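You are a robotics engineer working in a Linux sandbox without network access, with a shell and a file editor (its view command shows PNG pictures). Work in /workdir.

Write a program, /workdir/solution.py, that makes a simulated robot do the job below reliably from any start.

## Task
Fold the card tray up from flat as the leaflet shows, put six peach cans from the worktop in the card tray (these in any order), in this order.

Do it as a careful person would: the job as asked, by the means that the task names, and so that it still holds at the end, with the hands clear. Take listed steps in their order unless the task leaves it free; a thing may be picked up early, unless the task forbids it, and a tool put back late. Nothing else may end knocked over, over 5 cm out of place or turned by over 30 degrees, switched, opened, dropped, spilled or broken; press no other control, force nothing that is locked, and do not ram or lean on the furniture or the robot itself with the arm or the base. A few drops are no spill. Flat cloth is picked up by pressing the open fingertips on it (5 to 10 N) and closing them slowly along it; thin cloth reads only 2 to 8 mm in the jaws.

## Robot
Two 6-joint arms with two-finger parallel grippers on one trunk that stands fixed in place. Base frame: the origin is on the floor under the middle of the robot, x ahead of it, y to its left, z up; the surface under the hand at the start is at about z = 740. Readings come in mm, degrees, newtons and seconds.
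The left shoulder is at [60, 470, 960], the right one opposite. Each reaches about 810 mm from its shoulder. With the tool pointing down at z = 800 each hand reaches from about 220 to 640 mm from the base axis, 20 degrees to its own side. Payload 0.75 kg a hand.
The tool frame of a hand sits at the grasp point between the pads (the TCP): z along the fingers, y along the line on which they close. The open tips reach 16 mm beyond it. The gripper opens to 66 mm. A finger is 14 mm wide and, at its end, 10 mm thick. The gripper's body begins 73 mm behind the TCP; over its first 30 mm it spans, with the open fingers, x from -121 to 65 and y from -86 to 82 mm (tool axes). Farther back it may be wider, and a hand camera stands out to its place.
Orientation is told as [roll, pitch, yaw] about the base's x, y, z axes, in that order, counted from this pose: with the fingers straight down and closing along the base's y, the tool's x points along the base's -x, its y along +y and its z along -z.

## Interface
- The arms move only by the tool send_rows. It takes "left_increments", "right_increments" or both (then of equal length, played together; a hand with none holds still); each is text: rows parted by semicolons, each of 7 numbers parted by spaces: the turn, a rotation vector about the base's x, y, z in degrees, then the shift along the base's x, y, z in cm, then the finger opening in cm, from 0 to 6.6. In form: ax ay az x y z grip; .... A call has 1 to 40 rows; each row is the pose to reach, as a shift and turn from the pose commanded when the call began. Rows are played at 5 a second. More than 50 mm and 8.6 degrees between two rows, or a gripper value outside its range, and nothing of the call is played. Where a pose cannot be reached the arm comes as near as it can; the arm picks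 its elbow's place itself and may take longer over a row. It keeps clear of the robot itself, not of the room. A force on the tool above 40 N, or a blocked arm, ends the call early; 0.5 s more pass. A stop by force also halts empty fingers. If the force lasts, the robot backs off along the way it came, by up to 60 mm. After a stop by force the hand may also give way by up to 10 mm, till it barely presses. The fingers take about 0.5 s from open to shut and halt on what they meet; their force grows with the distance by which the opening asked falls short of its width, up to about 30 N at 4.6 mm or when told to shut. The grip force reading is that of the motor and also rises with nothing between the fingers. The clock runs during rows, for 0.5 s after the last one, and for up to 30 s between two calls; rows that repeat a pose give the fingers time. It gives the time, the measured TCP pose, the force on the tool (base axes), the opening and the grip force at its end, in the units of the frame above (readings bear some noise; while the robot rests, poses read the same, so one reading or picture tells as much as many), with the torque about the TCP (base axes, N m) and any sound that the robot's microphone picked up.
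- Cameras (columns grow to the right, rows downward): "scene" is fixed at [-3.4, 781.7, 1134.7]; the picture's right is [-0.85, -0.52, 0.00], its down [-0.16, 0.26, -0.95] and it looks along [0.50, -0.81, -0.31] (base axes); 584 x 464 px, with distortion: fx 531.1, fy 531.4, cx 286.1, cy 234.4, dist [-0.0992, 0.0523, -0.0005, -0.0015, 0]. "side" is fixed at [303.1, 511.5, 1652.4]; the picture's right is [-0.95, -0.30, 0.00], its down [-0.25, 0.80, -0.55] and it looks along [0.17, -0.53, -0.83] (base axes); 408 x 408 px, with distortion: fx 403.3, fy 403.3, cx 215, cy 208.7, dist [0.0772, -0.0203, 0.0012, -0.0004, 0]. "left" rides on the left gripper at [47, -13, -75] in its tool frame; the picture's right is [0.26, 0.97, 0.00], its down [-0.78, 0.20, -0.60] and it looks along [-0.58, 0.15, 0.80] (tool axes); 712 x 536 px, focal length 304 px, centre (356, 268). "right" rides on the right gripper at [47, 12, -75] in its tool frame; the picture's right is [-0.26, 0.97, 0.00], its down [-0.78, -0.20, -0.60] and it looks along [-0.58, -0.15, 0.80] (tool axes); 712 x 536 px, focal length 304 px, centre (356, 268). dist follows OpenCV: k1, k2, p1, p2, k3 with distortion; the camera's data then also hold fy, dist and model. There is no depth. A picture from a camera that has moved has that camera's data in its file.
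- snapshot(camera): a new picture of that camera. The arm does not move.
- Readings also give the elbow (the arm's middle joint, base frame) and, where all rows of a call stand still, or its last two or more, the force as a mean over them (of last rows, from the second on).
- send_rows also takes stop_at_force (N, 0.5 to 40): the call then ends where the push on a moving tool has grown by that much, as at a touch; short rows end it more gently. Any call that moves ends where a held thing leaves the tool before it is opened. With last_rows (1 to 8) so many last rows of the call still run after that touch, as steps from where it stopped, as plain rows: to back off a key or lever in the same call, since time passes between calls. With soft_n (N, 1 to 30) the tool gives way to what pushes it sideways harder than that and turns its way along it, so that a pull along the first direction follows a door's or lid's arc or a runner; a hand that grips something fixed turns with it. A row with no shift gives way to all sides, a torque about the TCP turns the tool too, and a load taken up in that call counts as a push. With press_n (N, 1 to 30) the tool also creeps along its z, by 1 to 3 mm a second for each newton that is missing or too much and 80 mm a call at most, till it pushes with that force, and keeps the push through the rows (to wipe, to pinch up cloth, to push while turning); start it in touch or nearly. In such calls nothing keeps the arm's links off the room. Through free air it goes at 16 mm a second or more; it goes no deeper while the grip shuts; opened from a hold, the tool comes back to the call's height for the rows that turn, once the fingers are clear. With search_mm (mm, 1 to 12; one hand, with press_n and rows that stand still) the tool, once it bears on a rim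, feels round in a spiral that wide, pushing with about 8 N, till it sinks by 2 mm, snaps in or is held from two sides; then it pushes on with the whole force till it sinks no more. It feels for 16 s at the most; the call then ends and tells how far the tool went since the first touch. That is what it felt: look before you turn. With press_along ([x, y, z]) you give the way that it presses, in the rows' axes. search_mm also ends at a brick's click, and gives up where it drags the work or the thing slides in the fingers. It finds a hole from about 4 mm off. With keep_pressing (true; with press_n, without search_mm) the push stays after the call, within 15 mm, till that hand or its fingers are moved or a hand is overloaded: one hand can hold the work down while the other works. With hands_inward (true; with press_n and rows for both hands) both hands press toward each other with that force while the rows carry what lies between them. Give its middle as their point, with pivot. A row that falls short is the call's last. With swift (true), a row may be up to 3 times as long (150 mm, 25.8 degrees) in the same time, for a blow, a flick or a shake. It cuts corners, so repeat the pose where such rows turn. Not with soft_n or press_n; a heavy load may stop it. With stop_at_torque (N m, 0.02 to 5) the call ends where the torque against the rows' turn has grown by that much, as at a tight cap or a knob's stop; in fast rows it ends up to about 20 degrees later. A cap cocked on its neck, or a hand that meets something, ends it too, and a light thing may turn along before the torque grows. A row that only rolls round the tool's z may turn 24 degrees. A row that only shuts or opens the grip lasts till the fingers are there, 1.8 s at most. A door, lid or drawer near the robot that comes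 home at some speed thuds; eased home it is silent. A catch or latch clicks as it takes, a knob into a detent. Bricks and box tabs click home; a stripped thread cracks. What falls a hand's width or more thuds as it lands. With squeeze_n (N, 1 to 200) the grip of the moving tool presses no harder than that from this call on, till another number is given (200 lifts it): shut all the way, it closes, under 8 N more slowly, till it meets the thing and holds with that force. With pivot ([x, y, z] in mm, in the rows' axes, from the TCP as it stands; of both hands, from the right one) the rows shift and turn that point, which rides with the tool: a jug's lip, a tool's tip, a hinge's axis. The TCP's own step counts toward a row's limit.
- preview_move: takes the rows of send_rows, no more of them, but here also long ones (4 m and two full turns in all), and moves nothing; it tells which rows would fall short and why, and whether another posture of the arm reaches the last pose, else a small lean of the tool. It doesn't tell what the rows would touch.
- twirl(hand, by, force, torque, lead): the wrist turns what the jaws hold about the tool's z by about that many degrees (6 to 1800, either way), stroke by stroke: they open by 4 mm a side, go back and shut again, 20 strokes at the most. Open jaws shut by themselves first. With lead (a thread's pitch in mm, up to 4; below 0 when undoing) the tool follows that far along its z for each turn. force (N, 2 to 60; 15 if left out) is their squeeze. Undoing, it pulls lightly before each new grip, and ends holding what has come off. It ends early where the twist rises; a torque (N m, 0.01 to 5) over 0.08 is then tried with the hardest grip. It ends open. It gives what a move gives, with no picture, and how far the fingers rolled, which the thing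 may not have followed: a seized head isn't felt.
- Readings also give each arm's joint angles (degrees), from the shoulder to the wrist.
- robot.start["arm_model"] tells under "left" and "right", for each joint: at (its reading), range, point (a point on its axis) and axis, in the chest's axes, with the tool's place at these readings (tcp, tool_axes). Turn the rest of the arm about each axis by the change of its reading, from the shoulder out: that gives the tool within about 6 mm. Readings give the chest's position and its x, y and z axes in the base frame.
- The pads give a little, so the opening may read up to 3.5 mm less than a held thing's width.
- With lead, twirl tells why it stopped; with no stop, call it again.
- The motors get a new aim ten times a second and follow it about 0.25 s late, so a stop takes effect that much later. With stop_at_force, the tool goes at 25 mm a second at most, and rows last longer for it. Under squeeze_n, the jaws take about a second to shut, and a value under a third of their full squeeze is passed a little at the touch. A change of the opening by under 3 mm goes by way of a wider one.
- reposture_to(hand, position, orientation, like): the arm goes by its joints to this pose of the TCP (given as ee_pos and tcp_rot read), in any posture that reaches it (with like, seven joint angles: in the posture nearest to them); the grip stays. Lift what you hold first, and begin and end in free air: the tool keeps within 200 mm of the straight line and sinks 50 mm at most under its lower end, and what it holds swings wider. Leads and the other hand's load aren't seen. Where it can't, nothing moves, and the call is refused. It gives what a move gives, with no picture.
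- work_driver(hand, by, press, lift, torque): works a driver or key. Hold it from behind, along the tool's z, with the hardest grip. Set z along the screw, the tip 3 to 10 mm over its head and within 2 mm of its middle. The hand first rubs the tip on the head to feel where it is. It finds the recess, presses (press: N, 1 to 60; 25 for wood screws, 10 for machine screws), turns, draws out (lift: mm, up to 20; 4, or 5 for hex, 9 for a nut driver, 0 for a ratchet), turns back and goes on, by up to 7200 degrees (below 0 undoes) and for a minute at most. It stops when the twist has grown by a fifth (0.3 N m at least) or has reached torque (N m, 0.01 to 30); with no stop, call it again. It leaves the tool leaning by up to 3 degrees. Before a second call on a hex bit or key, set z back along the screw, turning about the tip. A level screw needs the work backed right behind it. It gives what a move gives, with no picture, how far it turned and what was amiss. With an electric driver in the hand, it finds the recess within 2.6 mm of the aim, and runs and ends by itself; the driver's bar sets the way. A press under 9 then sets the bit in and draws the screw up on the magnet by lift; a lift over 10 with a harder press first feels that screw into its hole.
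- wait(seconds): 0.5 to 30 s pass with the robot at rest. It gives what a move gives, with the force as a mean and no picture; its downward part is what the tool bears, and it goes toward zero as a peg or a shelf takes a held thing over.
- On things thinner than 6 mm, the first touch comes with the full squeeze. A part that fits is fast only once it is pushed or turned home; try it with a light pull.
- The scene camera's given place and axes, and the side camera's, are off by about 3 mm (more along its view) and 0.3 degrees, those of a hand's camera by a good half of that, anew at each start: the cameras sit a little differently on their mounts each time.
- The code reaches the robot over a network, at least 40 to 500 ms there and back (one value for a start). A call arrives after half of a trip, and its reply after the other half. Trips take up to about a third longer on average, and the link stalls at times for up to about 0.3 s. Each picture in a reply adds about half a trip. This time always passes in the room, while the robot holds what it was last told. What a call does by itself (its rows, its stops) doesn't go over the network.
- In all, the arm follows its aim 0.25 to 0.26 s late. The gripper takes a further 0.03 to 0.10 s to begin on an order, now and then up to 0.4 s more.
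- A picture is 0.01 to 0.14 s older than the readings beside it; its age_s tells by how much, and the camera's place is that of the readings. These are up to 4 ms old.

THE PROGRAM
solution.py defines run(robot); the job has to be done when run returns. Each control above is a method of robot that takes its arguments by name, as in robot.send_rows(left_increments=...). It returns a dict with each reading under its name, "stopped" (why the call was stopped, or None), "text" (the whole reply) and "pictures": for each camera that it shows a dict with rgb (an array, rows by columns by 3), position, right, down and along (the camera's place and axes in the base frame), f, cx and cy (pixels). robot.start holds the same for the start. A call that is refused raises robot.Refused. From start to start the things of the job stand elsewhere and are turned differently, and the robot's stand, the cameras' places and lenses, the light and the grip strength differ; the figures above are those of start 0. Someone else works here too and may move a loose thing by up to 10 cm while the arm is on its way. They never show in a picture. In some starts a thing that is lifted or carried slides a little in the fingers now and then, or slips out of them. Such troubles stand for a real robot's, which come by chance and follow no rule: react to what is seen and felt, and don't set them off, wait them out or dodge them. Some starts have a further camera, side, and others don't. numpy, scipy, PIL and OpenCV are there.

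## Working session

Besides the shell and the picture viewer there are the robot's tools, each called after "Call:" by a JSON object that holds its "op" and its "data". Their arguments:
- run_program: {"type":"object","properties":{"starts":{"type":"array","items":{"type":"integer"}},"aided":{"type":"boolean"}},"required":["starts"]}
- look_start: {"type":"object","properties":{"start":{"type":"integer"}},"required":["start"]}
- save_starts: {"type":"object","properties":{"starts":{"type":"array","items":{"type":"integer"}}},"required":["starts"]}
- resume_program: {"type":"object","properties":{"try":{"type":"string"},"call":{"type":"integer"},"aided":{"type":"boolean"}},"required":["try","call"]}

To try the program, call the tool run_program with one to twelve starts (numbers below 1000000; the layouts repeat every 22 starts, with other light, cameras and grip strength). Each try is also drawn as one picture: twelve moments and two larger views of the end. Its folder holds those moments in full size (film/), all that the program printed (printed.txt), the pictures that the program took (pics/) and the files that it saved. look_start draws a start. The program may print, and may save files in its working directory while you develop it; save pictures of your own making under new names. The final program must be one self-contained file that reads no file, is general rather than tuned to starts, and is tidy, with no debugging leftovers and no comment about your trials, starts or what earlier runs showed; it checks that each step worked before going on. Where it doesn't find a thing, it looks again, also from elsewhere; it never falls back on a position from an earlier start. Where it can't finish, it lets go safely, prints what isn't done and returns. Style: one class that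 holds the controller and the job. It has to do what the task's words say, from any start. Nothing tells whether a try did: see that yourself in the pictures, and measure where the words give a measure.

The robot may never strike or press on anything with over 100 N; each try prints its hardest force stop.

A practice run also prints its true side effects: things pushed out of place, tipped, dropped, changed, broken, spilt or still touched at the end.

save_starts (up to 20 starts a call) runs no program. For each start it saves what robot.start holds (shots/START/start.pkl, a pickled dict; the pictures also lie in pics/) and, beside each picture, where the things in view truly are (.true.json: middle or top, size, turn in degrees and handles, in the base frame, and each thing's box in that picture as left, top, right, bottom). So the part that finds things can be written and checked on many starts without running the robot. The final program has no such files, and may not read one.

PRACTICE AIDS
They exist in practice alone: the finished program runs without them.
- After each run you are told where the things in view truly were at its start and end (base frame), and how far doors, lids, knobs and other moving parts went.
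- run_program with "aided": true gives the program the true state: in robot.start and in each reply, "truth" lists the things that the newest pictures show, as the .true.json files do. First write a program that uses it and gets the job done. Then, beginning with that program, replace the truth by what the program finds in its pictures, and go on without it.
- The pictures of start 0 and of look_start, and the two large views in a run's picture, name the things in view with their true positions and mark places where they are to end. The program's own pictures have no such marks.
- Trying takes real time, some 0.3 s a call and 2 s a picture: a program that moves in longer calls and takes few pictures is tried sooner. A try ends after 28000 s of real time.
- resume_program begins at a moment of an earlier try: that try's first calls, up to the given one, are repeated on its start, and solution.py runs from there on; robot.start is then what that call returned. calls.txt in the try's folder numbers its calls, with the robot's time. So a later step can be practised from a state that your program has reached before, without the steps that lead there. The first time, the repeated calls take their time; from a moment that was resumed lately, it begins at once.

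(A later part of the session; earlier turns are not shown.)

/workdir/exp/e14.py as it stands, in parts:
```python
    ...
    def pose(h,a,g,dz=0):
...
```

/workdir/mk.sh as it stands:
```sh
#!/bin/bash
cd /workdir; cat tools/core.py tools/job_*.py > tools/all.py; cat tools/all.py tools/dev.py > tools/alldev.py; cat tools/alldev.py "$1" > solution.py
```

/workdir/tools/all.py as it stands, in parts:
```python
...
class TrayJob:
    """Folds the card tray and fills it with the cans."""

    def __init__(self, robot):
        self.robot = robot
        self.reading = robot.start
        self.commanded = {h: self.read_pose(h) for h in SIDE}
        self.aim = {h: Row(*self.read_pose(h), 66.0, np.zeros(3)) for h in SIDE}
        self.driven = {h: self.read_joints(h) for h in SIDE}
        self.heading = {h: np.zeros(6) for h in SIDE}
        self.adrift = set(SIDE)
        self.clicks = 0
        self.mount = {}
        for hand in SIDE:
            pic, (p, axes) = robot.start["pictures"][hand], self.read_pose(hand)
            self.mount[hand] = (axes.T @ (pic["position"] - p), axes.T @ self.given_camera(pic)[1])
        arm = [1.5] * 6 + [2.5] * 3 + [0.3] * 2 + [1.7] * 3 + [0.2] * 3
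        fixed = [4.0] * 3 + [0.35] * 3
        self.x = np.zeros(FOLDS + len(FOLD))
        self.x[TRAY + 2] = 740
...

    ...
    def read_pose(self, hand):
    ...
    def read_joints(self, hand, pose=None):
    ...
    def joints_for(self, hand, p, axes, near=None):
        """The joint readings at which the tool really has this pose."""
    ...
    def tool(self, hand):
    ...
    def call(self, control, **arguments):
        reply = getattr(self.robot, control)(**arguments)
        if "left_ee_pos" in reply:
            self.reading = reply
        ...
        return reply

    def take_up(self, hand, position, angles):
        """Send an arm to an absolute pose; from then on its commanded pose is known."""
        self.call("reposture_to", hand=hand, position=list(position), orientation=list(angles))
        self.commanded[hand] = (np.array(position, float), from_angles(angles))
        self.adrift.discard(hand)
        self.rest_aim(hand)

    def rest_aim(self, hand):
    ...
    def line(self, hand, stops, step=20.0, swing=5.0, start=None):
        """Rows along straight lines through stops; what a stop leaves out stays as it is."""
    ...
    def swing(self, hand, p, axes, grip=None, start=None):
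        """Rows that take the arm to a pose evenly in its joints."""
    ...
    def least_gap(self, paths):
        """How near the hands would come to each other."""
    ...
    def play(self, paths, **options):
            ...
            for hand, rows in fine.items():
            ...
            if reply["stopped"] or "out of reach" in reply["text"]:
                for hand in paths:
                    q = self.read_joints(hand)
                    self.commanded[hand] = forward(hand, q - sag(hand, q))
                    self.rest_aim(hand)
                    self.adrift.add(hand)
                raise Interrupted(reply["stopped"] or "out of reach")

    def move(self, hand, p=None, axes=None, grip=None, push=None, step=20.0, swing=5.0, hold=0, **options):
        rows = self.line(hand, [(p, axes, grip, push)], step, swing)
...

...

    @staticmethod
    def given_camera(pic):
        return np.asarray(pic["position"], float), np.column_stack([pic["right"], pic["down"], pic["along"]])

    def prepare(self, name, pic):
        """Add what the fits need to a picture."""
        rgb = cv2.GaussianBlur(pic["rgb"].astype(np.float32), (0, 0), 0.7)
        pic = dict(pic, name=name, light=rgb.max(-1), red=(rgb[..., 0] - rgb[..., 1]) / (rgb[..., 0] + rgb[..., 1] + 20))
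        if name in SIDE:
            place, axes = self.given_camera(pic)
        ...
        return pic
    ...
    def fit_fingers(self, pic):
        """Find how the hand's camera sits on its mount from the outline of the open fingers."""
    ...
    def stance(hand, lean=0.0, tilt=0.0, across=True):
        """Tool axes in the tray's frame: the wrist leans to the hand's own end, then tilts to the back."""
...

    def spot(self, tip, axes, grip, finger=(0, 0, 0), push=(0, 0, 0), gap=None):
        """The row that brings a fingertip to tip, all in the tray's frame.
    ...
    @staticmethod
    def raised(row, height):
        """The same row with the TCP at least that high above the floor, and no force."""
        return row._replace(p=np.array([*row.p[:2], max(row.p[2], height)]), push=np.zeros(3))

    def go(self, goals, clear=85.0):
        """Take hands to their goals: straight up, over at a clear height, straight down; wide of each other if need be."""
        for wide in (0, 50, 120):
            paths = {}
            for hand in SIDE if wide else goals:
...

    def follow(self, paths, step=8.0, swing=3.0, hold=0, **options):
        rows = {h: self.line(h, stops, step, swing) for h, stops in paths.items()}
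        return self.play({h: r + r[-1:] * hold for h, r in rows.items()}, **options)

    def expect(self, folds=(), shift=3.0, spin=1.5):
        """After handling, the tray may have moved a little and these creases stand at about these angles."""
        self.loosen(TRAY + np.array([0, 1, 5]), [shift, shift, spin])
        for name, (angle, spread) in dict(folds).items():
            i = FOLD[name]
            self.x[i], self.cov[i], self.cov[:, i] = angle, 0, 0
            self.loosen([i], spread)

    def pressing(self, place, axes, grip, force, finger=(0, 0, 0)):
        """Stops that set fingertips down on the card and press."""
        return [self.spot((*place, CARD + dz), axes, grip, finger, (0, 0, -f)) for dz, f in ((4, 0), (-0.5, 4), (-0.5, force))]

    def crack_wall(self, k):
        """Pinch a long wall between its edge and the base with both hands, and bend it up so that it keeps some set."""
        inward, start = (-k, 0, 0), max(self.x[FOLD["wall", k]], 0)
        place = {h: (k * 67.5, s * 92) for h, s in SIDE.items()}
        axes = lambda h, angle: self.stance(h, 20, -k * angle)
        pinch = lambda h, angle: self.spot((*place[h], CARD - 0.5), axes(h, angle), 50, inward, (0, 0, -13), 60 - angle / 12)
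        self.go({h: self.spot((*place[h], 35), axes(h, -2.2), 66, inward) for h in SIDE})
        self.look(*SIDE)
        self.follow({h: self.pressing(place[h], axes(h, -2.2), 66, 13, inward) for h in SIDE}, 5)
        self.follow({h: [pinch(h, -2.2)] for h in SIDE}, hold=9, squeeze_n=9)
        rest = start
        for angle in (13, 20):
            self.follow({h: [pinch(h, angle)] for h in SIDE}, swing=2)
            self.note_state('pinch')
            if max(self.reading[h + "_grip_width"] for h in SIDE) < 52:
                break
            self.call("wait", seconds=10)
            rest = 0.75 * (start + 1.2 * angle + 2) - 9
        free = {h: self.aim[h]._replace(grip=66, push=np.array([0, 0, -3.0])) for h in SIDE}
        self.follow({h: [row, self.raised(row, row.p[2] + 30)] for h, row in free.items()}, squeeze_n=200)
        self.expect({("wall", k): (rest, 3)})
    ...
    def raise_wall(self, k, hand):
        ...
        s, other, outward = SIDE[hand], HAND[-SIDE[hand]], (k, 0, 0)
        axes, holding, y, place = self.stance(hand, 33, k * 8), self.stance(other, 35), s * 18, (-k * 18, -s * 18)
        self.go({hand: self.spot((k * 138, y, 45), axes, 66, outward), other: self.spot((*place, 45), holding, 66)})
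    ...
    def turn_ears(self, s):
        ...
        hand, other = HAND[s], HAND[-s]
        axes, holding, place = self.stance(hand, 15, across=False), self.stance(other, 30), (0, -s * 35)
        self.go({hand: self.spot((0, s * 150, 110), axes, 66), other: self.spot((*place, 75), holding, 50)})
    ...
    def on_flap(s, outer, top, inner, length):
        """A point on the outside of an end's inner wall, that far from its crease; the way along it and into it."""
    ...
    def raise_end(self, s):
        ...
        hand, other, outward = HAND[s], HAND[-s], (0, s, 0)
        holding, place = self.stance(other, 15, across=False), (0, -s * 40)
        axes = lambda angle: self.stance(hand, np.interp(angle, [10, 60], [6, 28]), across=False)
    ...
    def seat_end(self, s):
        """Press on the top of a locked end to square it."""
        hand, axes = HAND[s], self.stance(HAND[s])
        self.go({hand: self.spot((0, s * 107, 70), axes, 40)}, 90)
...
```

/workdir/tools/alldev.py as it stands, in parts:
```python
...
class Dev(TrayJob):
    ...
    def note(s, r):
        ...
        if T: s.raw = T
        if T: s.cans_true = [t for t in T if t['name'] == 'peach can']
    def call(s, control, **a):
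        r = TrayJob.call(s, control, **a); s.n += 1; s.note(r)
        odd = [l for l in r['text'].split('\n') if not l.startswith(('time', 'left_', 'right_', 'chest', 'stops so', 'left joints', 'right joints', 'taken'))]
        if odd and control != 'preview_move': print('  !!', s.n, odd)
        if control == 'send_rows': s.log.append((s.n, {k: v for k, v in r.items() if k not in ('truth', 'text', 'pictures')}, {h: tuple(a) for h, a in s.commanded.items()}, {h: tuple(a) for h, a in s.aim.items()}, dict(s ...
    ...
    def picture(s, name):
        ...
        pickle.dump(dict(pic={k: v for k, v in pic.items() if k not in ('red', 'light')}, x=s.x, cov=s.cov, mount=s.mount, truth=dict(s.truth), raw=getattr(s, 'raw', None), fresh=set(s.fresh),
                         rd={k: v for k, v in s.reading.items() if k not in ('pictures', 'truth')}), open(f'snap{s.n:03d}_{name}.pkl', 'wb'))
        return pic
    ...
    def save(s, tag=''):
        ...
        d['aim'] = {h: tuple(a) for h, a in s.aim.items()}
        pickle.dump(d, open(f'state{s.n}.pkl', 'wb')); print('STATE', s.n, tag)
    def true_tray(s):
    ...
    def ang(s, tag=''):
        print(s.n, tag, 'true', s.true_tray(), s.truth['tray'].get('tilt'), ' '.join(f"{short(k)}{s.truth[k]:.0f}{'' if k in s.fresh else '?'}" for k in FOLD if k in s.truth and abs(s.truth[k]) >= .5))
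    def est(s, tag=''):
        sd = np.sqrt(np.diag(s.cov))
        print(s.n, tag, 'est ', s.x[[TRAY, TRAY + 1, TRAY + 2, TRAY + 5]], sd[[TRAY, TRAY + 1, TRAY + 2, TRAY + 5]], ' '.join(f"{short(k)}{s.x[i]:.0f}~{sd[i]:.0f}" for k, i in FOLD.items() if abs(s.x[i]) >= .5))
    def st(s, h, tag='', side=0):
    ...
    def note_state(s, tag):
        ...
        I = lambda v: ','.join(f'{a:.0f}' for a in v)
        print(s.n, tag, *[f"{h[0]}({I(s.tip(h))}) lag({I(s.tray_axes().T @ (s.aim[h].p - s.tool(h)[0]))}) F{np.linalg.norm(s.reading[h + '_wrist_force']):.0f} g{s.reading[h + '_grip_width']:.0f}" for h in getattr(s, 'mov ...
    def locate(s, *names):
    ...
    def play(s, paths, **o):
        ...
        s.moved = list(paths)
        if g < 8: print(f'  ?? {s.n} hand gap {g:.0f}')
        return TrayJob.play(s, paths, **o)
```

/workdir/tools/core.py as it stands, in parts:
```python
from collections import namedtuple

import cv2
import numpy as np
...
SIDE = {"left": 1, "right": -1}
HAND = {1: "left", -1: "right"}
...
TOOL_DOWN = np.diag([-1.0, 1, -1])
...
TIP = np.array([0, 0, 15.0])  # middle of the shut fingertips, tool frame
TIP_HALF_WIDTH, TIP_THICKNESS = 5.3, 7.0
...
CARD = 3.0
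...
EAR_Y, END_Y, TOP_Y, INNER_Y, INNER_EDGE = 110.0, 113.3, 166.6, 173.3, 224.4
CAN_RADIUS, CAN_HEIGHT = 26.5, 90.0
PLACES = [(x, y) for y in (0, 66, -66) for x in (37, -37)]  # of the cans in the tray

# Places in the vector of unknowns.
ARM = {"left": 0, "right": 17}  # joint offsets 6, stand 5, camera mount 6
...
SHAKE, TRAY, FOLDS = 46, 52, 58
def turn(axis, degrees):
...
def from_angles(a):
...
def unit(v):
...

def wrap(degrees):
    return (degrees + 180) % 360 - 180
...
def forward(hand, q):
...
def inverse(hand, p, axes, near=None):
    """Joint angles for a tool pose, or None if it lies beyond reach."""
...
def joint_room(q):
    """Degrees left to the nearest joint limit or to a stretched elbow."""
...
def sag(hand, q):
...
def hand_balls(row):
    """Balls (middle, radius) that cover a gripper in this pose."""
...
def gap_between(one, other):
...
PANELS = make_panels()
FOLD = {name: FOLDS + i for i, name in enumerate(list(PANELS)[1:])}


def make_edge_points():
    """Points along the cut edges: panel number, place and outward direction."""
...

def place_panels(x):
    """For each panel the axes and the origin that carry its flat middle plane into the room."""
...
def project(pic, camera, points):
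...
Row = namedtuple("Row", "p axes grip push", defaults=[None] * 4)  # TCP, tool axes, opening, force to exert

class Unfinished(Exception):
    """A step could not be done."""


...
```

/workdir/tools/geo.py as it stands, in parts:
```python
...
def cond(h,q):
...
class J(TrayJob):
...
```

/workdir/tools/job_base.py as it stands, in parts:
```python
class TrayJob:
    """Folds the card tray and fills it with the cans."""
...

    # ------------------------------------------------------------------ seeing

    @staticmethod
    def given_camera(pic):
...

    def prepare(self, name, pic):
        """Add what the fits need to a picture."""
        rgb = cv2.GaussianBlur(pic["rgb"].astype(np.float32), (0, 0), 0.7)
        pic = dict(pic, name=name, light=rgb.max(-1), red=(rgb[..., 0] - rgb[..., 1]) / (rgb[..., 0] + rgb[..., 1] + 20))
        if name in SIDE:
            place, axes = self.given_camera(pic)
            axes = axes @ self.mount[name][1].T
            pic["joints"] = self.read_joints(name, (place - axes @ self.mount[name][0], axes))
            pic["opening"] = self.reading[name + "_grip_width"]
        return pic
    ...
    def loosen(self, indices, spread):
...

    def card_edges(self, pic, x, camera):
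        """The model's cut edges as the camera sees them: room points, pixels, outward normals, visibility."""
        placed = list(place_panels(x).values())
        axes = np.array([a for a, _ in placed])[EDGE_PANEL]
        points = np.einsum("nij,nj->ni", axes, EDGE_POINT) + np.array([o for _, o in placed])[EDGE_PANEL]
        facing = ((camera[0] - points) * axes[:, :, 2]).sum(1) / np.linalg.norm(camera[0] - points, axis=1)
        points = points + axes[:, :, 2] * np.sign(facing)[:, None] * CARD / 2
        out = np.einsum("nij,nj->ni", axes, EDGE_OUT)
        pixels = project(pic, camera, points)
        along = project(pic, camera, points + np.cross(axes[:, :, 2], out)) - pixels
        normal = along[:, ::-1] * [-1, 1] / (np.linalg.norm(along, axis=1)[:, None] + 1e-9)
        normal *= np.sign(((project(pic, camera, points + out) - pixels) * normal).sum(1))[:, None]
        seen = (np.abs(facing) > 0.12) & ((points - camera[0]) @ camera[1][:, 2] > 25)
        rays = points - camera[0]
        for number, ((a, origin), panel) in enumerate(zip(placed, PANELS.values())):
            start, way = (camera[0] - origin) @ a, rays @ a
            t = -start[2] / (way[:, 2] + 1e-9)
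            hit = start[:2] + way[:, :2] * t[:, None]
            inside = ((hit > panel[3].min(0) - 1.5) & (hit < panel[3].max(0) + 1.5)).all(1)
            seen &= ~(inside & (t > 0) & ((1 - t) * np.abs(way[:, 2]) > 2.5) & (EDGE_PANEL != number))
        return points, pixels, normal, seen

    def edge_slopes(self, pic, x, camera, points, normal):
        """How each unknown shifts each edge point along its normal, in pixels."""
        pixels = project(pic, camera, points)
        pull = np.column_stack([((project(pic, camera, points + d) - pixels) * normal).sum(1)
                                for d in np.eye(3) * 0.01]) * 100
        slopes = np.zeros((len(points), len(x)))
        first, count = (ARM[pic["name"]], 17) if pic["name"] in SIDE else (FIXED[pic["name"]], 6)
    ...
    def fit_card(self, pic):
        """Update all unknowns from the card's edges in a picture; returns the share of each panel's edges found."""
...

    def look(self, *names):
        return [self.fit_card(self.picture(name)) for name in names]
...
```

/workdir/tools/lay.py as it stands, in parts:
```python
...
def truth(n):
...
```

View /workdir/v/a.png

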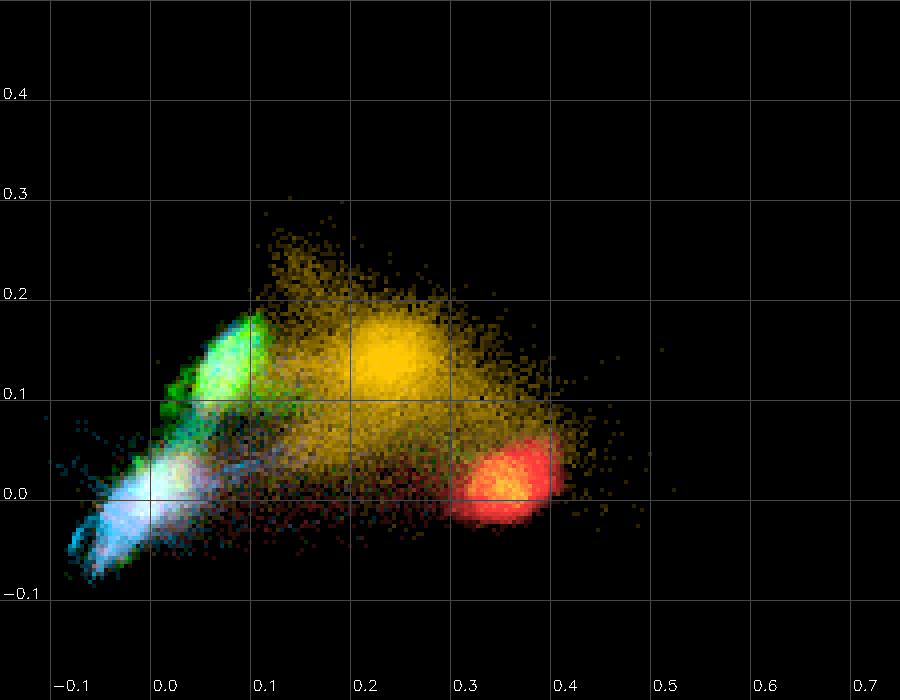

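```bash
cd /workdir; python3 - <<'E'
import os
s=open('tools/job_base.py').read()
i=s.index('\n    # ------------------------------------------------------------------ seeing')
open('tools/job_a_move.py','w').write(s[:i]); see=s[i:]
os.rename('tools/job_fold.py','tools/job_c_fold.py'); os.rename('tools/job_pack.py','tools/job_d_pack.py'); os.remove('tools/job_base.py')
a=see.index('    def prepare(self'); b=see.index('        if name in SIDE:\n            place, axes = self.given_camera(pic)')
see=see[:a]+'''    def prepare(self, name, pic):
        """Add to a picture what the fits need: brightness, colour free of the camera's cast, and each pixel's kind."""
        rgb = cv2.GaussianBlur(pic["rgb"].astype(np.float32), (0, 0), 0.7)
        light, hue = rgb.max(-1), (rgb[..., :2] - rgb[..., 1:]) / (rgb[..., :2] + rgb[..., 1:] + 20)
        hue -= np.median(hue[np.abs(hue).sum(-1) < 0.12], axis=0)
        kind = np.linalg.norm(hue[:, :, None] - HUES, axis=3).argmin(2).astype(np.uint8)
        kind[(kind == GREY) & (light > 1.05 * np.median(np.append(light[kind == WOOD], 100)))] = WHITE
        pic = dict(pic, name=name, light=light, red=hue[..., 0], colour=np.clip(hue.sum(-1) / 0.16, 0, 1), kind=kind)
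'''+see[b:]
a=see.index('    def card_edges(self'); b=see.index('    def edge_slopes(self')
see=see[:a]+'''    def card_edges(self, pic, x, camera):
        """The model's edges as the camera sees them: room points, pixels, outward normals, visibility."""
        placed = list(place_panels(x).values())
        axes = np.array([a for a, _ in placed])[EDGE_PANEL]
        points = np.einsum("nij,nj->ni", axes, EDGE_POINT) + np.array([o for _, o in placed])[EDGE_PANEL]
        out = np.einsum("nij,nj->ni", axes, EDGE_OUT)
        way, rays = np.cross(axes[:, :, 2], out), points - camera[0]
        facing = -(rays * axes[:, :, 2]).sum(1) / np.linalg.norm(rays, axis=1)
        rim = np.cross(way, rays)
        rim *= (EDGE_RIM / np.linalg.norm(rim, axis=1))[:, None]
        crease = EDGE_RIM != 0
        points = points + np.where(crease[:, None], rim, axes[:, :, 2] * np.sign(facing)[:, None]) * CARD / 2
        out = np.where(crease[:, None], rim, out)
        pixels = project(pic, camera, points)
        along = project(pic, camera, points + way) - pixels
        normal = along[:, ::-1] * [-1, 1] / (np.linalg.norm(along, axis=1)[:, None] + 1e-9)
        normal *= np.sign(((project(pic, camera, points + out) - pixels) * normal).sum(1))[:, None]
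        seen = (crease | (np.abs(facing) > 0.12)) & (rays @ camera[1][:, 2] > 25)
        for number, ((a, origin), panel) in enumerate(zip(placed, PANELS.values())):
            for beyond in (0.5, 5):
                start, ray = (camera[0] - origin) @ a, (points + beyond * crease[:, None] * out - camera[0]) @ a
                t = -start[2] / (ray[:, 2] + 1e-9)
                hit = start[:2] + ray[:, :2] * t[:, None]
                inside = ((hit > panel[3].min(0) - 0.5) & (hit < panel[3].max(0) + 0.5)).all(1) & (t > 0)
                seen &= ~(inside & (crease | ((1 - t) * np.abs(ray[:, 2]) > 2.5) & (EDGE_PANEL != number)))
        return points, pixels, normal, seen

'''+see[b:]
a=see.index('    def look(self')
see=see[:a]+'''    def from_above(self, pic, layer, height=0.0, grid=GRID):
        """One layer of a picture, redrawn as if all that it shows lay at that height over the table."""
        camera, points = self.camera(pic), np.dstack([grid, np.full(grid.shape[:2], self.x[TRAY + 2] + height)])
        pixels = project(pic, camera, points).astype(np.float32)
        pixels[unit_rows(points - camera[0]) @ camera[1][:, 2] < (0.5 if pic["name"] in SIDE else 0.75)] = -9
        return cv2.remap(np.float32(layer), pixels[..., 0], pixels[..., 1], cv2.INTER_LINEAR)

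    def outline_score(self, views, x):
        """How much red, less how much else, the card would cover in these views."""
        placed = place_panels(x)
        corners = np.vstack([placed[name][1] + panel[3] @ placed[name][0][:, :2].T for name, panel in PANELS.items()])
        score = 0
        for place, evidence in views:
            stretch = (place[2] - x[TRAY + 2]) / np.maximum(place[2] - corners[:, 2], 15)
            cells = (place[:2] + (corners[:, :2] - place[:2]) * stretch[:, None] - GRID[0, 0]) * 16 / CELL
            covered = np.zeros(evidence.shape, np.uint8)
            for polygon in np.split(np.int32(cells[:, ::-1]), FIRST_CORNERS):
                cv2.fillPoly(covered, [polygon], 1, shift=4)
            score += evidence[covered > 0].sum()
        return score * CELL ** 2 / 100 / len(views)

    def fit_outline(self, pics, anywhere=False):
        """Match the card's outline with the red in the pictures; where it is not as believed, start afresh from there."""
        views = [(self.camera(pic)[0], self.from_above(pic, CARD_EVIDENCE[pic["kind"]])) for pic in pics]
        place, folds = TRAY + np.array([0, 1, 5]), np.array(list(FOLD.values()))

        def best(x, indices, values):
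            tried = np.tile(x, (len(values) + 1, 1))
            tried[1:, indices] = np.reshape(values, (len(values), -1))
            return max(tried, key=lambda t: self.outline_score(views, t) - 0.6 * np.sqrt(np.abs(t - self.x)[folds]).sum())

        def settle(x, steps):
            for step in steps:
                x = best(x, place, x[place] + step * np.array([*product((-1, 0, 1), (-1, 0, 1), (-0.4, 0, 0.4))]))
            return x

        x = settle(self.x, (4, 2))
        if anywhere:
            x = best(x, place, [*product(range(270, 660, 35), range(-210, 211, 35), range(-80, 81, 16))])
        for steps in ((24, 24, 16, 16, 8, 8, 4, 2), (4, 2, 1)):
            x = settle(x, steps)
            for name, i in FOLD.items():
                if name[0] == "wall":
                    x = best(x, [i], range(0, 111, 5))
                elif name[0] == "ear":
                    x = best(x, [i], range(-45, 91, 15))
                elif name[0] == "outer":
                    x = best(x, [i, i + 1, i + 2], [(a, *b) for a in range(0, 91, 15) for b in END_SHAPES])
                    for j in (i, i + 1, i + 2):
                        x = best(x, [j], np.maximum(x[j] + np.array([-10, -5, 5, 10]), 0))
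        x = settle(x, (2, 1))
        off = np.abs(x - self.x)
        if self.outline_score(views, x) > self.outline_score(views, self.x) + 5:
            if np.any(off[place] > [7, 7, 3]):
                self.believe(place, x[place], [6, 6, 2.5])
            self.believe(folds[off[folds] > 9], x[folds[off[folds] > 9]], 7)
        return self.outline_score(views, x)

    def believe(self, indices, values, spread):
        self.x[indices], self.cov[indices], self.cov[:, indices] = values, 0, 0
        self.loosen(indices, spread)

    def can_map(self, pics, grid=GRID):
        """For each cell, how well the pictures show a silver lid and how well an orange body under it."""
        cell = grid[1, 0, 0] - grid[0, 0, 0]
        r = np.hypot(*np.meshgrid(*[np.arange(-int(33 / cell), int(33 / cell) + 1) * cell] * 2))
        disc, outer, inner = (np.float32(w / w.sum()) for w in (r < 20, np.clip(1 - np.abs(r - 27.5) / 3.5, 0, 1),
                                                                np.clip(1 - np.abs(r - 20.5) / 3.5, 0, 1)))
        lid = sum(cv2.filter2D(self.from_above(pic, pic["colour"] - 0.5, CAN_HEIGHT, grid), -1, outer - inner) for pic in pics)
        body = sum(cv2.filter2D(self.from_above(pic, CAN_EVIDENCE[pic["kind"]], z, grid), -1, disc) for pic in pics for z in (25, 55))
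        return lid, body / 2

    def on_tray(self, x, y, z):
        """A point given in the tray's frame, in the room."""
        return self.x[TRAY:TRAY + 3] + self.tray_axes() @ [x, y, z]

    def tray_axes(self):
        return turn("z", self.x[TRAY + 5])
'''
open('tools/job_b_see.py','w').write(see)
p='tools/core.py'; s=open(p).read()
s=s.replace('from collections import namedtuple\n','from collections import namedtuple\nfrom itertools import product\n')
s=s.replace('''# Places in the vector''','''# Kinds of pixel, their hues (red against green, green against blue), and what each says for card or can.
GREY, WOOD, ORANGE, RED, WHITE = range(5)
HUES = np.float32([(0, 0), (0.08, 0.13), (0.24, 0.14), (0.35, 0.01)])
CARD_EVIDENCE = np.float32([0, -1, 0, 1, -0.7])
CAN_EVIDENCE = np.float32([0, -1, 1, 0, 0])
CELL = 3.0
GRID = np.dstack(np.meshgrid(np.arange(120, 900, CELL), np.arange(-600, 600, CELL), indexing="ij"))
END_SHAPES = [(0, 0), (15, 0), (35, 15), (55, 55), (90, 50), (90, 90)]  # top and inner crease

# Places in the vector''')
s=s.replace('''def wrap(degrees)''','''def unit_rows(v):
    return v / np.linalg.norm(v, axis=-1, keepdims=True)


def wrap(degrees)''')
a=s.index('def make_edge_points'); b=s.index('def place_panels')
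s=s[:a]+'''FIRST_CORNERS = np.cumsum([len(panel[3]) for panel in PANELS.values()])[:-1]


def make_edge_points():
    """Points along cut edges and creases: panel number, place, outward direction, and for creases the side (else 0)."""
    found = []
    for number, (name, (_, _, _, outline, cuts)) in enumerate(PANELS.items()):
        creases = {"base": [0, 1, 2, 3], "top": [1, 3]}.get(name[0], [])
        for i, rim in [(i, 0) for i in cuts] + [*product(creases, (1, -1))]:
            a, b = outline[i], outline[(i + 1) % len(outline)]
            length, way = np.linalg.norm(b - a), unit(b - a)
            out = np.array([way[1], -way[0]])
            out *= np.sign(out @ (a - outline.mean(0)))
            found += [(number, *(a + way * t), 0, *out, 0, rim) for t in np.linspace(3, length - 3, int(length / 4))]
    found = np.array(found)
    return found[:, 0].astype(int), found[:, 1:4], found[:, 4:7], found[:, 7]


EDGE_PANEL, EDGE_POINT, EDGE_OUT, EDGE_RIM = make_edge_points()


'''+s[b:]
s=s.replace("FOLD = {name: FOLDS + i for i, name in enumerate(list(PANELS)[1:])}\n\n\nFIRST","FOLD = {name: FOLDS + i for i, name in enumerate(list(PANELS)[1:])}\nFIRST")
open(p,'w').write(s)
E
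./mk.sh exp/e39.py
cat > tools/t_find.py <<'E'
import sys,time; sys.path.insert(0,'/workdir/tools')
from lay import *
np.set_printoptions(precision=1,suppress=True,linewidth=200)
class R: pass
for n in range(0,40):
    r=R(); r.start=pickle.load(open(f'/workdir/shots/{n}/start.pkl','rb')); tr,cans=truth(n)
    j=TrayJob(r); pics={k:j.prepare(k,p) for k,p in r.start['pictures'].items()}
    t=time.time(); sc=j.fit_outline([pics['scene']],True); a=j.x[[TRAY,TRAY+1,TRAY+5]]-tr; f=j.x[FOLDS:].copy()
    j.fit_card(pics['scene']); b=j.x[[TRAY,TRAY+1,TRAY+5]]-tr
    print(n,f'{sc:.0f}',a,b,f[abs(f)>1],f'{time.time()-t:.1f}s')
E
python3 tools/t_find.py
```

```text
0 1014 [ 5.  -5.  -0.4] [ 1.1 -0.6 -0.1] [] 2.7s
1 838 [ 2.  -7.   0.2] [ 2.1 -3.2 -0.2] [] 2.8s
2 737 [  0.  -16.   -0.6] [ 0.4 -4.4 -0.2] [15. 30.] 3.0s
3 1032 [-3.   9.  -0.4] [-4.   4.3 -0.1] [] 3.3s
4 932 [-1.  10.  -0.2] [-2.   4.1  0. ] [] 3.2s
5 946 [5.  0.  0.2] [ 3.5 -3.5  0. ] [] 3.2s
6 890 [5.  2.  0.6] [ 4.4  2.1 -0.3] [30. 75.] 3.2s
7 972 [ 6.  -1.   0.2] [ 4.3 -4.4  0.1] [] 3.3s
8 791 [-14. -31.  -1.] [ -7.7 -14.3  -0.2] [10. 15.] 3.3s
9 994 [-1.  0. -0.] [ 1.1 -4.4  0.1] [] 3.1s
10 625 [  2.  -20.    0.6] [ 1.1 -8.9  0.1] [] 3.0s
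11 875 [-6.  -7.  -0.8] [-4.  -1.6 -0.4] [] 3.0s
12 937 [ 7.  6. -1.] [ 4.2 -1.2 -0.3] [-45.  25.] 3.1s
13 808 [ 5.  17.   0.4] [ 1.6  7.3 -0.3] [] 3.1s
14 908 [-7.  -3.   0.4] [-7.1 -4.8  0.1] [30.] 3.1s
15 698 [ 12.  -43.   -0.4] [  6.3 -27.3  -0.3] [] 3.2s
16 920 [ 4.  -2.   0.8] [0.7 1.7 0.7] [] 3.1s
17 1020 [-2.   7.   0.2] [-3.5  1.5 -0. ] [] 3.2s
18 913 [3. 6. 0.] [ 1.9  1.7 -0.2] [15.] 3.3s
19 880 [-3.   1.   0.6] [-3.1  4.6  0.3] [] 3.6s
20 999 [ 4.   2.  -0.2] [3.9 1.6 0.3] [] 2.9s
21 826 [2.  5.  0.8] [2.5 4.7 0.5] [] 2.7s
22 955 [ 6.  2. -0.] [4.8 2.2 0.1] [] 3.4s
23 1003 [-2.  -6.  -0.6] [-2.  -5.6 -0. ] [] 3.7s
24 899 [ 0.   2.  -0.2] [-0.6 -1.5 -0.1] [] 2.9s
25 1049 [10.   8.  -0.8] [ 5.2  0.8 -0.7] [] 3.1s
26 868 [-1.  -5.  -0.6] [ 0.7 -1.5 -0.4] [15.] 2.7s
27 961 [ 6.  -7.   0.6] [ 5.4 -5.8  0.2] [] 3.4s
28 772 [ 3.  -3.  -0.6] [ 4.6 -1.6 -0.7] [] 2.3s
29 803 [ 4.  -7.   0.6] [ 3.3 -8.2  0.1] [15.] 3.2s
30 954 [ 5.   3.  -0.6] [ 4.5 -1.8 -0.3] [] 3.2s
31 938 [ 1.  14.  -0.4] [0.4 8.8 0.1] [15.] 2.6s
32 691 [ 3. 11.  1.] [4.3 4.1 0.4] [] 2.6s
33 869 [-2.  11.  -0.4] [-5.2  3.5 -0.4] [] 3.0s
34 1008 [ 12.  -19.    0.6] [ 5.7 -7.3  0.3] [15.] 2.8s
35 845 [-7. -3.  0.] [-6.8 -1.7  0.1] [30.] 3.1s
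36 798 [ 2.  19.   0.8] [ 4.4 10.2  0.6] [] 2.6s
37 875 [ 1.  -4.  -0.8] [ 1.6 -5.5 -0.4] [10. 20.] 2.1s
38 991 [ 8.  -4.   1.2] [5.9 2.5 0.8] [] 3.4s
39 956 [-4.   1.  -0.2] [-5.1 -0.3 -0.3] [] 3.4s
```

```bash
cd /workdir
cat > tools/geo2.py <<'E'
from geo import *
def wallgap(r,j):
    m,s=hand_balls(r); m=m-j.x[TRAY:TRAY+3]
    g=[]
    for d in (107-abs(m[:,1]),75-abs(m[:,0])):
        up=np.maximum(m[:,2]-56,0); g.append((np.where(up>0,np.hypot(np.maximum(d,0),up),d)-s).min())
    return min(g)
for X,Y in ((380,-50),(430,50)):
  j=J(X,Y); s=1; hand='left'; inner=0
  def pushing(outer, roll, force, off=0.0):
            bent = min(roll - np.interp(force, [0, 4], [inner, inner + 12]), 92)
            tip, _, into = j.on_flap(s, outer, bent, roll - bent, 38)
            axes = j.stance(hand, np.interp(outer + roll, [90, 150, 200, 250], [28, 15, 8, 2]), across=False)
            tip = tip - off * into + [0, s * np.interp(outer + roll, [150, 190], [TIP_THICKNESS + 2, 0]), 0]
            span = END_Y + CARD / 2 - s * tip[1] + np.interp(roll, [80, 100, 125], [14, 8, 0])
            grip = np.interp(outer + roll, [120, 160], [0, 1]) * np.clip(span / axes[1, 1], 0, 66)
            return j.spot(tip, axes, grip, (0,-1,0))
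  rows=[pushing(90,r,5) for r in (40,65,90,115,130,160,180)]+[j.spot((0,113,8),j.stance(hand,across=False),38,(0,1,0))]
  res=[]
  for y,lean,yaw,grip in itertools.product((40,50,60,70),(5,10,15,20,25,30),(0,-30,-60,-90,30,60,90),(0,50)):
    A=turn('x',lean)@turn('z',yaw)@TOOL_DOWN
    H=j.spot((0,-y,3),A,grip); q=inverse('right',H.p,H.axes)
    if joint_room(q)<5 or wallgap(H,j)<3: continue
    res.append((min(gap_between(H,r) for r in rows[:-1]),gap_between(H,rows[-1]),y,lean,yaw,grip,wallgap(H,j),cond('right',q),q[4]))
  for r in sorted(res,reverse=True)[:9]: print(np.array(r))
  print([np.array(r) for r in res if r[2:6]==(40,15,0,0)])
E
cd tools; python3 geo2.py
```

```text
[ 46.  31.  70.  15. -90.  50.   5.  12.  35.]
[ 46.  31.  70.  15. -90.   0.   5.  12.  35.]
[ 43.  29.  60.  15. -60.   0.   5.  12.  36.]
[ 43.  29.  50.  20. -60.   0.   5.  12.  33.]
[ 37.  22.  70.  10. -90.  50.  10.  11.  40.]
[ 37.  22.  70.  10. -90.   0.  10.  11.  40.]
[ 36.  22.  70.   5. -60.   0.   5.  11.  45.]
[ 36.  21.  60.  15. -90.  50.  12.  12.  36.]
[ 36.  21.  60.  15. -90.   0.  12.  12.  36.]
[array([ 5., -7., 40., 15.,  0.,  0.,  7., 11., 38.])]
[ 46.  31.  70.  15. -90.  50.   5.  16.  52.]
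[ 46.  31.  70.  15. -90.   0.   5.  16.  52.]
[ 43.  29.  60.  15. -60.   0.   5.  18.  53.]
[ 43.  29.  50.  20. -60.   0.   5.  17.  49.]
[ 37.  22.  70.  10. -90.  50.  10.  19.  58.]
[ 37.  22.  70.  10. -90.   0.  10.  19.  58.]
[ 36.  22.  70.   5. -60.   0.   5.  22.  65.]
[ 36.  21.  60.  15. -90.  50.  12.  18.  53.]
[ 36.  21.  60.  15. -90.   0.  12.  18.  53.]
[array([ 5., -7., 40., 15.,  0.,  0.,  7., 21., 56.])]
```

```bash
cd /workdir/tools; sed -i 's/  for r in sorted(res,reverse=True)\[:9\]: print(np.array(r))/  for yw in (0,-30,-60,-90,30,60,90): print(np.array(max(r for r in res if r[4]==yw)))/; s/for y,lean,yaw,grip in itertools.product((40,50,60,70),(5,10,15,20,25,30)/for y,lean,yaw,grip in itertools.product((30,40,50,60,70),(5,10,15,20,25,30,35,40)/' geo2.py; python3 geo2.py | head -7
cat > geo3.py <<'E'
from geo import *
from lay import truth
# drag stance
for span in (55,90):
  for lean in (10,20):
    out=[]
    for n in range(22):
        tr,cans=truth(n); best=None
        for tilt in (0,-10,-20,-30):
            worst=[99,99,99]
            for t in (0,.5,1):
                p=tr+(np.array([min(tr[0],425),0,0])-tr)*t; j=J(*p); rows={}
                for h,s in SIDE.items():
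                    A=TrayJob.stance(h,lean,tilt); c=j.on_tray(*turn('z',-tr[2]/2)@[0,s*span,3]); rows[h]=Row(c-A@TIP,A,0,None)
                    qs=[inverse(h,rows[h].p+[0,0,u],A) for u in (0,80)]
                    worst[0]=min(worst[0],*[joint_room(q) for q in qs]); worst[1]=min(worst[1],*[-99 if q is None else q[4] for q in qs])
                worst[2]=min(worst[2],gap_between(*rows.values()))
            c=(min(worst[0],worst[1]-10,20)+tilt*.01,tilt,*worst)
            best=c if best is None else max(best,c)
        out.append(best)
    out=np.array(out); print(span,lean,'tilt',out[:,1],'\n room',out[:,2].min(),'q5',out[:,3].min(),'gap',out[:,4].min())
E
python3 geo3.py
```

```text
[ 6. -9. 60.  5.  0.  0.  5. 12. 46.]
[ 30.  19.  40.  20. -30.   0.   4.  12.  34.]
[ 43.  29.  60.  15. -60.   0.   5.  12.  36.]
[ 46.  31.  70.  15. -90.  50.   5.  12.  35.]
[30. 19. 40. 20. 30.  0.  4. 12. 34.]
[18. 18. 60. 15. 60.  0.  4. 12. 36.]
[-15. -13.  70.  10.  90.  50.   7.  11.  40.]
55 10 tilt [-20.   0.   0. -20. -30.   0. -10. -20. -10. -10.   0. -30. -20. -20. -10. -10. -10. -10. -20. -20. -20. -20.] 
 room 10.978902368844487 q5 18.86652096632724 gap -51.01342861481729
55 20 tilt [-10.   0.   0. -10. -10.   0.   0. -10. -10.   0.   0. -10. -10. -10.   0.   0.   0.   0. -10. -10. -10. -10.] 
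 room 8.689642724362713 q5 25.18189445718618 gap -48.915947359477244
90 10 tilt [-10.   0.   0. -20. -20.   0. -10. -10. -10.   0.   0. -20. -10. -10.   0.   0. -10.   0. -10. -10. -10. -10.] 
 room 15.459102783526333 q5 24.053278781072773 gap -29.671044161611377
90 20 tilt [-10.   0.   0. -10. -10.   0.   0. -10.   0.   0.   0. -10.   0.   0.   0.   0.   0.   0.   0.   0.   0.   0.] 
 room 15.43882904639652 q5 23.036147487654315 gap 21.084052640522714
```

```bash
cd /workdir; df -h /workdir | tail -1; du -sh runs; python3 - <<'E'
p='tools/job_a_move.py'; s=open(p).read()
s=s.replace('''        self.call("reposture_to", hand=hand, position=list(position), orientation=list(angles))
        self.commanded[hand] = (np.array(position, float), from_angles(angles))
        self.adrift.discard(hand)
''','''        pose = (np.array(position, float), from_angles(angles))
        q = inverse(hand, *pose)
        if joint_room(q) < 0:
            raise Unfinished(f"the {hand} arm cannot reach {np.round(position)}")
        self.call("reposture_to", hand=hand, position=list(pose[0]), orientation=list(angles), like=list(np.insert(q, 2, 0)))
        self.commanded[hand] = pose
''')
s=s.replace("        self.adrift = set(SIDE)\n","")
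s=s.replace('''                for hand in paths:
                    q = self.read_joints(hand)
                    self.commanded[hand] = forward(hand, q - sag(hand, q))
                    self.rest_aim(hand)
                    self.adrift.add(hand)
''','''                for hand in SIDE:
                    q = self.read_joints(hand)
                    self.commanded[hand] = forward(hand, q - sag(hand, q))
                    self.rest_aim(hand)
''')
s=s.replace("        self.clicks = 0\n","""        self.clicks = 0
        self.locked, self.cracked, self.tries = set(), set(), Counter()
        self.cans, self.table_edge = [], None
""")
i=s.index('    def move(self')
s=s[:i]+'''    def follow(self, paths, step=8.0, swing=3.0, hold=0, **options):
        """Take hands along straight lines through their stops."""
        rows = {h: self.line(h, stops, step, swing) for h, stops in paths.items()}
        self.play({h: r + r[-1:] * hold for h, r in rows.items()}, **options)

    def go(self, goals, clear=85.0):
        """Take hands to their goals: straight up, over at a clear height, straight down; wide of each other if need be."""
        for wide in (0, 50, 120):
            paths = {}
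            for hand in SIDE if wide else goals:
                goal = goals.get(hand, self.aim[hand])
                up, over = (raised(row, max(self.x[TRAY + 2] + clear - row.p[2], 0)) for row in (self.aim[hand], goal))
                out, back = (row._replace(p=row.p + [0, SIDE[hand] * wide, 0.5 * wide]) for row in (up, over))
                paths[hand] = (self.line(hand, [up, out][:1 + bool(wide)]), self.swing(hand, *back[:3], start=out),
                               self.line(hand, [over, goal][not wide:], start=back))
            counts = [max(len(parts[i]) for parts in paths.values()) for i in range(3)]
            paths = {h: sum((part + part[-1:] * (n - len(part)) for part, n in zip(parts, counts)), []) for h, parts in paths.items()}
            if self.least_gap(paths) > 8:
                break
        self.play(paths)

    def comfort(self, hand, row):
        """Degrees that the arm keeps in this pose from its limits and from a straight wrist."""
        q = self.joints_for(hand, row.p, row.axes)
        return -99 if q is None else min(joint_room(q), q[4] - 10)

    def recover(self):
        """After a stop: let go of the card, lift the hands, and take up their commanded poses anew."""
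        for hand in sorted(SIDE, key=lambda h: -self.aim[h].p[2]):
            grip = self.aim[hand].grip if self.has_can(hand) else max(self.reading[hand + "_grip_width"], 30)
            row = self.aim[hand]._replace(grip=min(grip, 66))
            with suppress(Interrupted, Unfinished):
                self.follow({hand: [row] * 3 + [raised(row, max(self.x[TRAY + 2] + 140 - row.p[2], 0))]}, 15, squeeze_n=200)
        for hand in SIDE:
            self.take_up(hand, self.read_pose(hand)[0] + [0, 0, 20], self.reading[hand + "_tcp_rot"])
'''
open(p,'w').write(s)

p='tools/core.py'; s=open(p).read()
s=s.replace('from collections import namedtuple\n','from collections import Counter, namedtuple\nfrom contextlib import suppress\n')
s=s.replace('''

class Unfinished''','''

def raised(row, height):
    """The same row that much higher, and with no force."""
    return row._replace(p=row.p + [0, 0, height], push=np.zeros(3))


class Unfinished''')
open(p,'w').write(s)

p='tools/job_b_see.py'; s=open(p).read()
s=s.replace("            for name, i in FOLD.items():\n                if name[0] == \"wall\":","            for name, i in FOLD.items() if folded else ():\n                if name[0] == \"wall\":")
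s=s.replace("def fit_outline(self, pics, anywhere=False):","def fit_outline(self, pics, anywhere=False, folded=True):")
s=s.replace("self.believe(place, x[place], [6, 6, 2.5])","self.believe(place, x[place], [12, 12, 3])")
s=s.replace('''    def on_tray(self''','''    def find_cans(self, pics):
        """The feet of the upright cans that these pictures show, the surest first."""
        lid, body = self.can_map(pics)
        score, found = np.minimum(lid, 2 * body), []
        while len(found) < len(PLACES) and score.max() > 0.5:
            place = GRID[np.unravel_index(score.argmax(), score.shape)]
            found.append(np.append(place, self.x[TRAY + 2]))
            score[np.linalg.norm(GRID - place, axis=2) < 46] = 0
        return found

    def find_table_edge(self, pic):
        wood = self.from_above(pic, pic["kind"] == WOOD)[:, np.abs(GRID[0, :, 1]) < 400].mean(1)
        return GRID[(wood > 0.4 * wood.max()).argmax(), 0, 0]

    def locate(self, *hands, anywhere=False):
        """Look at the card with the scene camera and these hands; returns how far it was from where it was believed."""
        pics, before = [self.picture(name) for name in ("scene", *hands)], self.x[TRAY:TRAY + 2].copy()
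        self.match = self.fit_outline(pics, anywhere)
        for pic in pics[::-1]:
            self.fit_card(pic)
        return np.linalg.norm(self.x[TRAY:TRAY + 2] - before)

    def on_tray(self''')
open(p,'w').write(s)
E
cat > tools/job_e_run.py <<'E'

    # ------------------------------------------------------------------ the job

    def viewing(self, hand, x, y, z, lean=0.0, tilt=0.0, twist=0.0):
        """A row for looking: the TCP that far ahead, to the hand's side of the tray, and over the table."""
        p = np.array([x, self.x[TRAY + 1] + SIDE[hand] * y, self.x[TRAY + 2] + z])
        return Row(p, self.stance(hand, lean, tilt, twist), 66, np.zeros(3))

    def set_out(self):
        """Find the blank, the table's edge and the cans, and learn from the blank how arms and cameras are off."""
        for hand, s in SIDE.items():
            self.fit_fingers(self.prepare(hand, self.robot.start["pictures"][hand]))
            self.take_up(hand, [290, 260 * s, 1020], [0, 0, 0])
        scene = self.picture("scene")
        self.fit_outline([scene], anywhere=True, folded=False)
        self.fit_card(scene)
        x, pics = min(self.x[TRAY], 440), [scene]
        for view in ((x - 90, 130, 240, 10, 0, 0), (x - 70, 130, 140, 6, 0, 20), (x - 20, 150, 100, 27, 0, 90),
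                     (x - 60, 130, 90, 17, -6, -10), (300, 300, 240, 0, 0, 0), (450, 300, 240, 0, -15, 0)):
            self.go({h: self.viewing(h, *view) for h in SIDE})
            for hand in SIDE:
                pics.append(self.picture(hand))
                self.fit_card(pics[-1])
        self.cans = self.find_cans([scene] + pics[1:3] + pics[-4:])
        self.table_edge = self.find_table_edge(scene)
E
python3 - <<'E'
p='/workdir/tools/job_c_fold.py'; s=open(p).read()
a=s.index('    @staticmethod\n    def stance'); b=s.index('    def spot(')
s=s[:a]+'''    @staticmethod
    def stance(hand, lean=0.0, tilt=0.0, twist=0.0):
        """Tool axes in the tray's frame.

        The jaws close along the tray, or with a twist of 90 across it; the wrist leans to its own end, then to the back.
        """
        return turn("y", tilt) @ turn("x", -SIDE[hand] * lean) @ turn("z", -SIDE[hand] * twist) @ TOOL_DOWN

'''+s[b:]
a=s.index('    @staticmethod\n    def raised'); b=s.index('    def expect(')
s=s[:a]+s[b:]
s=s.replace('self.stance(h, 20, -k * angle)','self.stance(h, 20, -k * angle, 90)').replace('self.stance(hand, 33, k * 8), self.stance(other, 35)','self.stance(hand, 33, k * 8, 90), self.stance(other, 35, 0, 90)')
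s=s.replace('self.stance(other, 30), (0, -s * 35)','self.stance(other, 30, 0, 90), (0, -s * 35)').replace('self.stance(other, 15, across=False), (0, -s * 40)','self.stance(other, 20, 0, 30), (0, -s * 40)')
s=s.replace('hand, axes = HAND[s], self.stance(HAND[s])','hand, axes = HAND[s], self.stance(HAND[s], twist=90)').replace(', across=False','')
open(p,'w').write(s)
E
cat > tools/dev.py <<'E'


import pickle, os, time, builtins
np.set_printoptions(precision=1, suppress=True, linewidth=200)
def short(name): return name[0][0].upper() + ''.join('+' if s > 0 else '-' for s in name[1:])
def log(*a): builtins.print(*a, file=open('log.txt', 'a'))
I = lambda v: ','.join(f'{a:.0f}' for a in v)
class Dev(TrayJob):
    def __init__(s, robot, state=None):
        s.n = 0; s.truth = {}; s.flip = None; s.fresh = set(); s.shown = {}; s.moved = list(SIDE); s.raw = []; s.cans_true = []
        TrayJob.__init__(s, robot) if not state else None
        if state:
            s.__dict__.update(pickle.load(open(state, 'rb'))); s.robot = robot
            if 'left_ee_pos' in robot.start:
                d = max(np.linalg.norm(np.subtract(robot.start[h + '_ee_pos'], s.reading[h + '_ee_pos'])) for h in SIDE)
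                if d > 2: print('REPLAY DIVERGED', d)
                s.reading = robot.start
            s.aim = {h: Row(*a) for h, a in s.aim.items()}
        s.has_side = 'side' in robot.start['pictures'] if not state else s.has_side
        s.note(robot.start)
    def note(s, r):
        T = r.get('truth') or []
        if r.get('pictures'): s.fresh = set()
        sg = lambda k: s.flip * (1 if k in ('left', 'back') else -1)
        for t in T:
            if t['name'] == 'card tray':
                s.truth['tray'] = t
                if s.flip is None: s.flip = 1 if t['yaw'] < 0 else -1
        if s.flip is None: return
        for t in T:
            w = t['name'].split()[2:]
            if 'now' in t and t['name'].startswith('card'):
                k = ('wall', sg(w[0])) if len(w) == 2 else ('ear', sg(w[1]), sg(w[0])) if w[2] == 'ear' else ('top' if w[2] == 'top' else w[1], sg(w[0]))
                s.truth[k] = t['now']; s.fresh.add(k)
        if T: s.raw = T; s.cans_true = [t for t in T if t['name'] == 'peach can']
    def call(s, control, **a):
        r = TrayJob.call(s, control, **a); s.n += 1; s.note(r)
        odd = [l for l in r['text'].split('\n') if not l.startswith(('time', 'left_', 'right_', 'chest', 'stops so', 'left joints', 'right joints', 'taken'))]
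        if odd and control != 'preview_move': log('  !!', s.n, odd)
        return r
    def picture(s, name):
        pic = TrayJob.picture(s, name); d = {k: v for k, v in pic.items() if k not in ('red', 'light', 'colour', 'kind', 'rgb')}
        pickle.dump(dict(pic=d, jpg=cv2.imencode('.png', pic['rgb'])[1], x=s.x.copy(), cov=s.cov.astype(np.float32), mount=s.mount, truth=dict(s.truth), raw=s.raw, fresh=set(s.fresh), flip=s.flip,
                         rd={k: v for k, v in s.reading.items() if k not in ('pictures', 'truth')}), open(f'snap{s.n:03d}_{name}.pkl', 'wb'))
        return pic
    def snap(s, *names):
        for n in names: s.picture(n)
    def save(s, tag=''):
        d = {k: v for k, v in s.__dict__.items() if k != 'robot'}; d['reading'] = {k: v for k, v in s.reading.items() if k != 'pictures'}
        d['aim'] = {h: tuple(a) for h, a in s.aim.items()}
        pickle.dump(d, open(f'state{s.n}.pkl', 'wb')); log('STATE', s.n, tag)
    def true_tray(s):
        t = s.truth.get('tray'); return np.array([*t['centre'], wrap(t['yaw'] + 90 * s.flip)]) if t else np.zeros(4)
    def compare(s, tag=''):
        t = s.true_tray(); e = s.x[[TRAY, TRAY + 1, TRAY + 2, TRAY + 5]]
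        log(s.n, tag, 'at', I(e[[0, 1, 3]]), 'err', e - t + [0, 0, 1, 0], ' '.join(f"{short(k)}{s.x[i]:.0f}" + (f"/{s.truth[k]:.0f}" if k in s.fresh else '') for k, i in FOLD.items() if abs(s.x[i]) >= 1.5 or k in s.fresh and abs(s.truth[k]) > 1.5))
    def note_state(s, tag):
        if TRACE: s.snap('side' if s.has_side else 'scene')
        t = s.true_tray(); new = [k for k in FOLD if TRACE and k in s.fresh and abs(s.truth[k] - s.shown.get(k, 0)) >= 1.5]
        s.shown.update({k: s.truth[k] for k in new})
        log('  ', s.n, tag, *[f"{h[0]}({I(s.tip(h))}) lag({I(s.tray_axes().T @ (s.aim[h].p - s.tool(h)[0]))}) F{np.linalg.norm(s.reading[h + '_wrist_force']):.0f} g{s.reading[h + '_grip_width']:.0f}" for h in s.moved],
            *(['|', I(t[[0, 1, 3]]), f"t{s.truth['tray'].get('tilt')}" * bool(s.truth['tray'].get('tilt')), ' '.join(f"{short(k)}{s.truth[k]:.0f}" for k in new)] if TRACE and 'tray' in s.truth else []))
    def locate(s, *names, **o):
        d = TrayJob.locate(s, *names, **o); s.compare(f'look m{s.match:.0f}'); return d
    def play(s, paths, **o):
        g = s.least_gap(paths); s.moved = list(paths)
        if g < 8: log(f'  ?? {s.n} hand gap {g:.0f}')
        return TrayJob.play(s, paths, **o)
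TRACE = True
E
cat > exp/f1.py <<'E'
def run(robot):
    b=Dev(robot); b.set_out(); b.compare(); b.save()
    t=b.true_tray(); print(b.x[[TRAY,TRAY+1,TRAY+2,TRAY+5]]-t,len(b.cans),b.table_edge)
E
./mk.sh exp/f1.py; python3 -c "
import sys; sys.path.insert(0,'tools'); import alldev"; rm -rf runs/0[0-2]*/snap* runs/03[0-7]*/snap*; du -sh runs
```

```text
/dev/vda        252G  2.7G   79G   4% /
1.1G	runs
612M	runs
```

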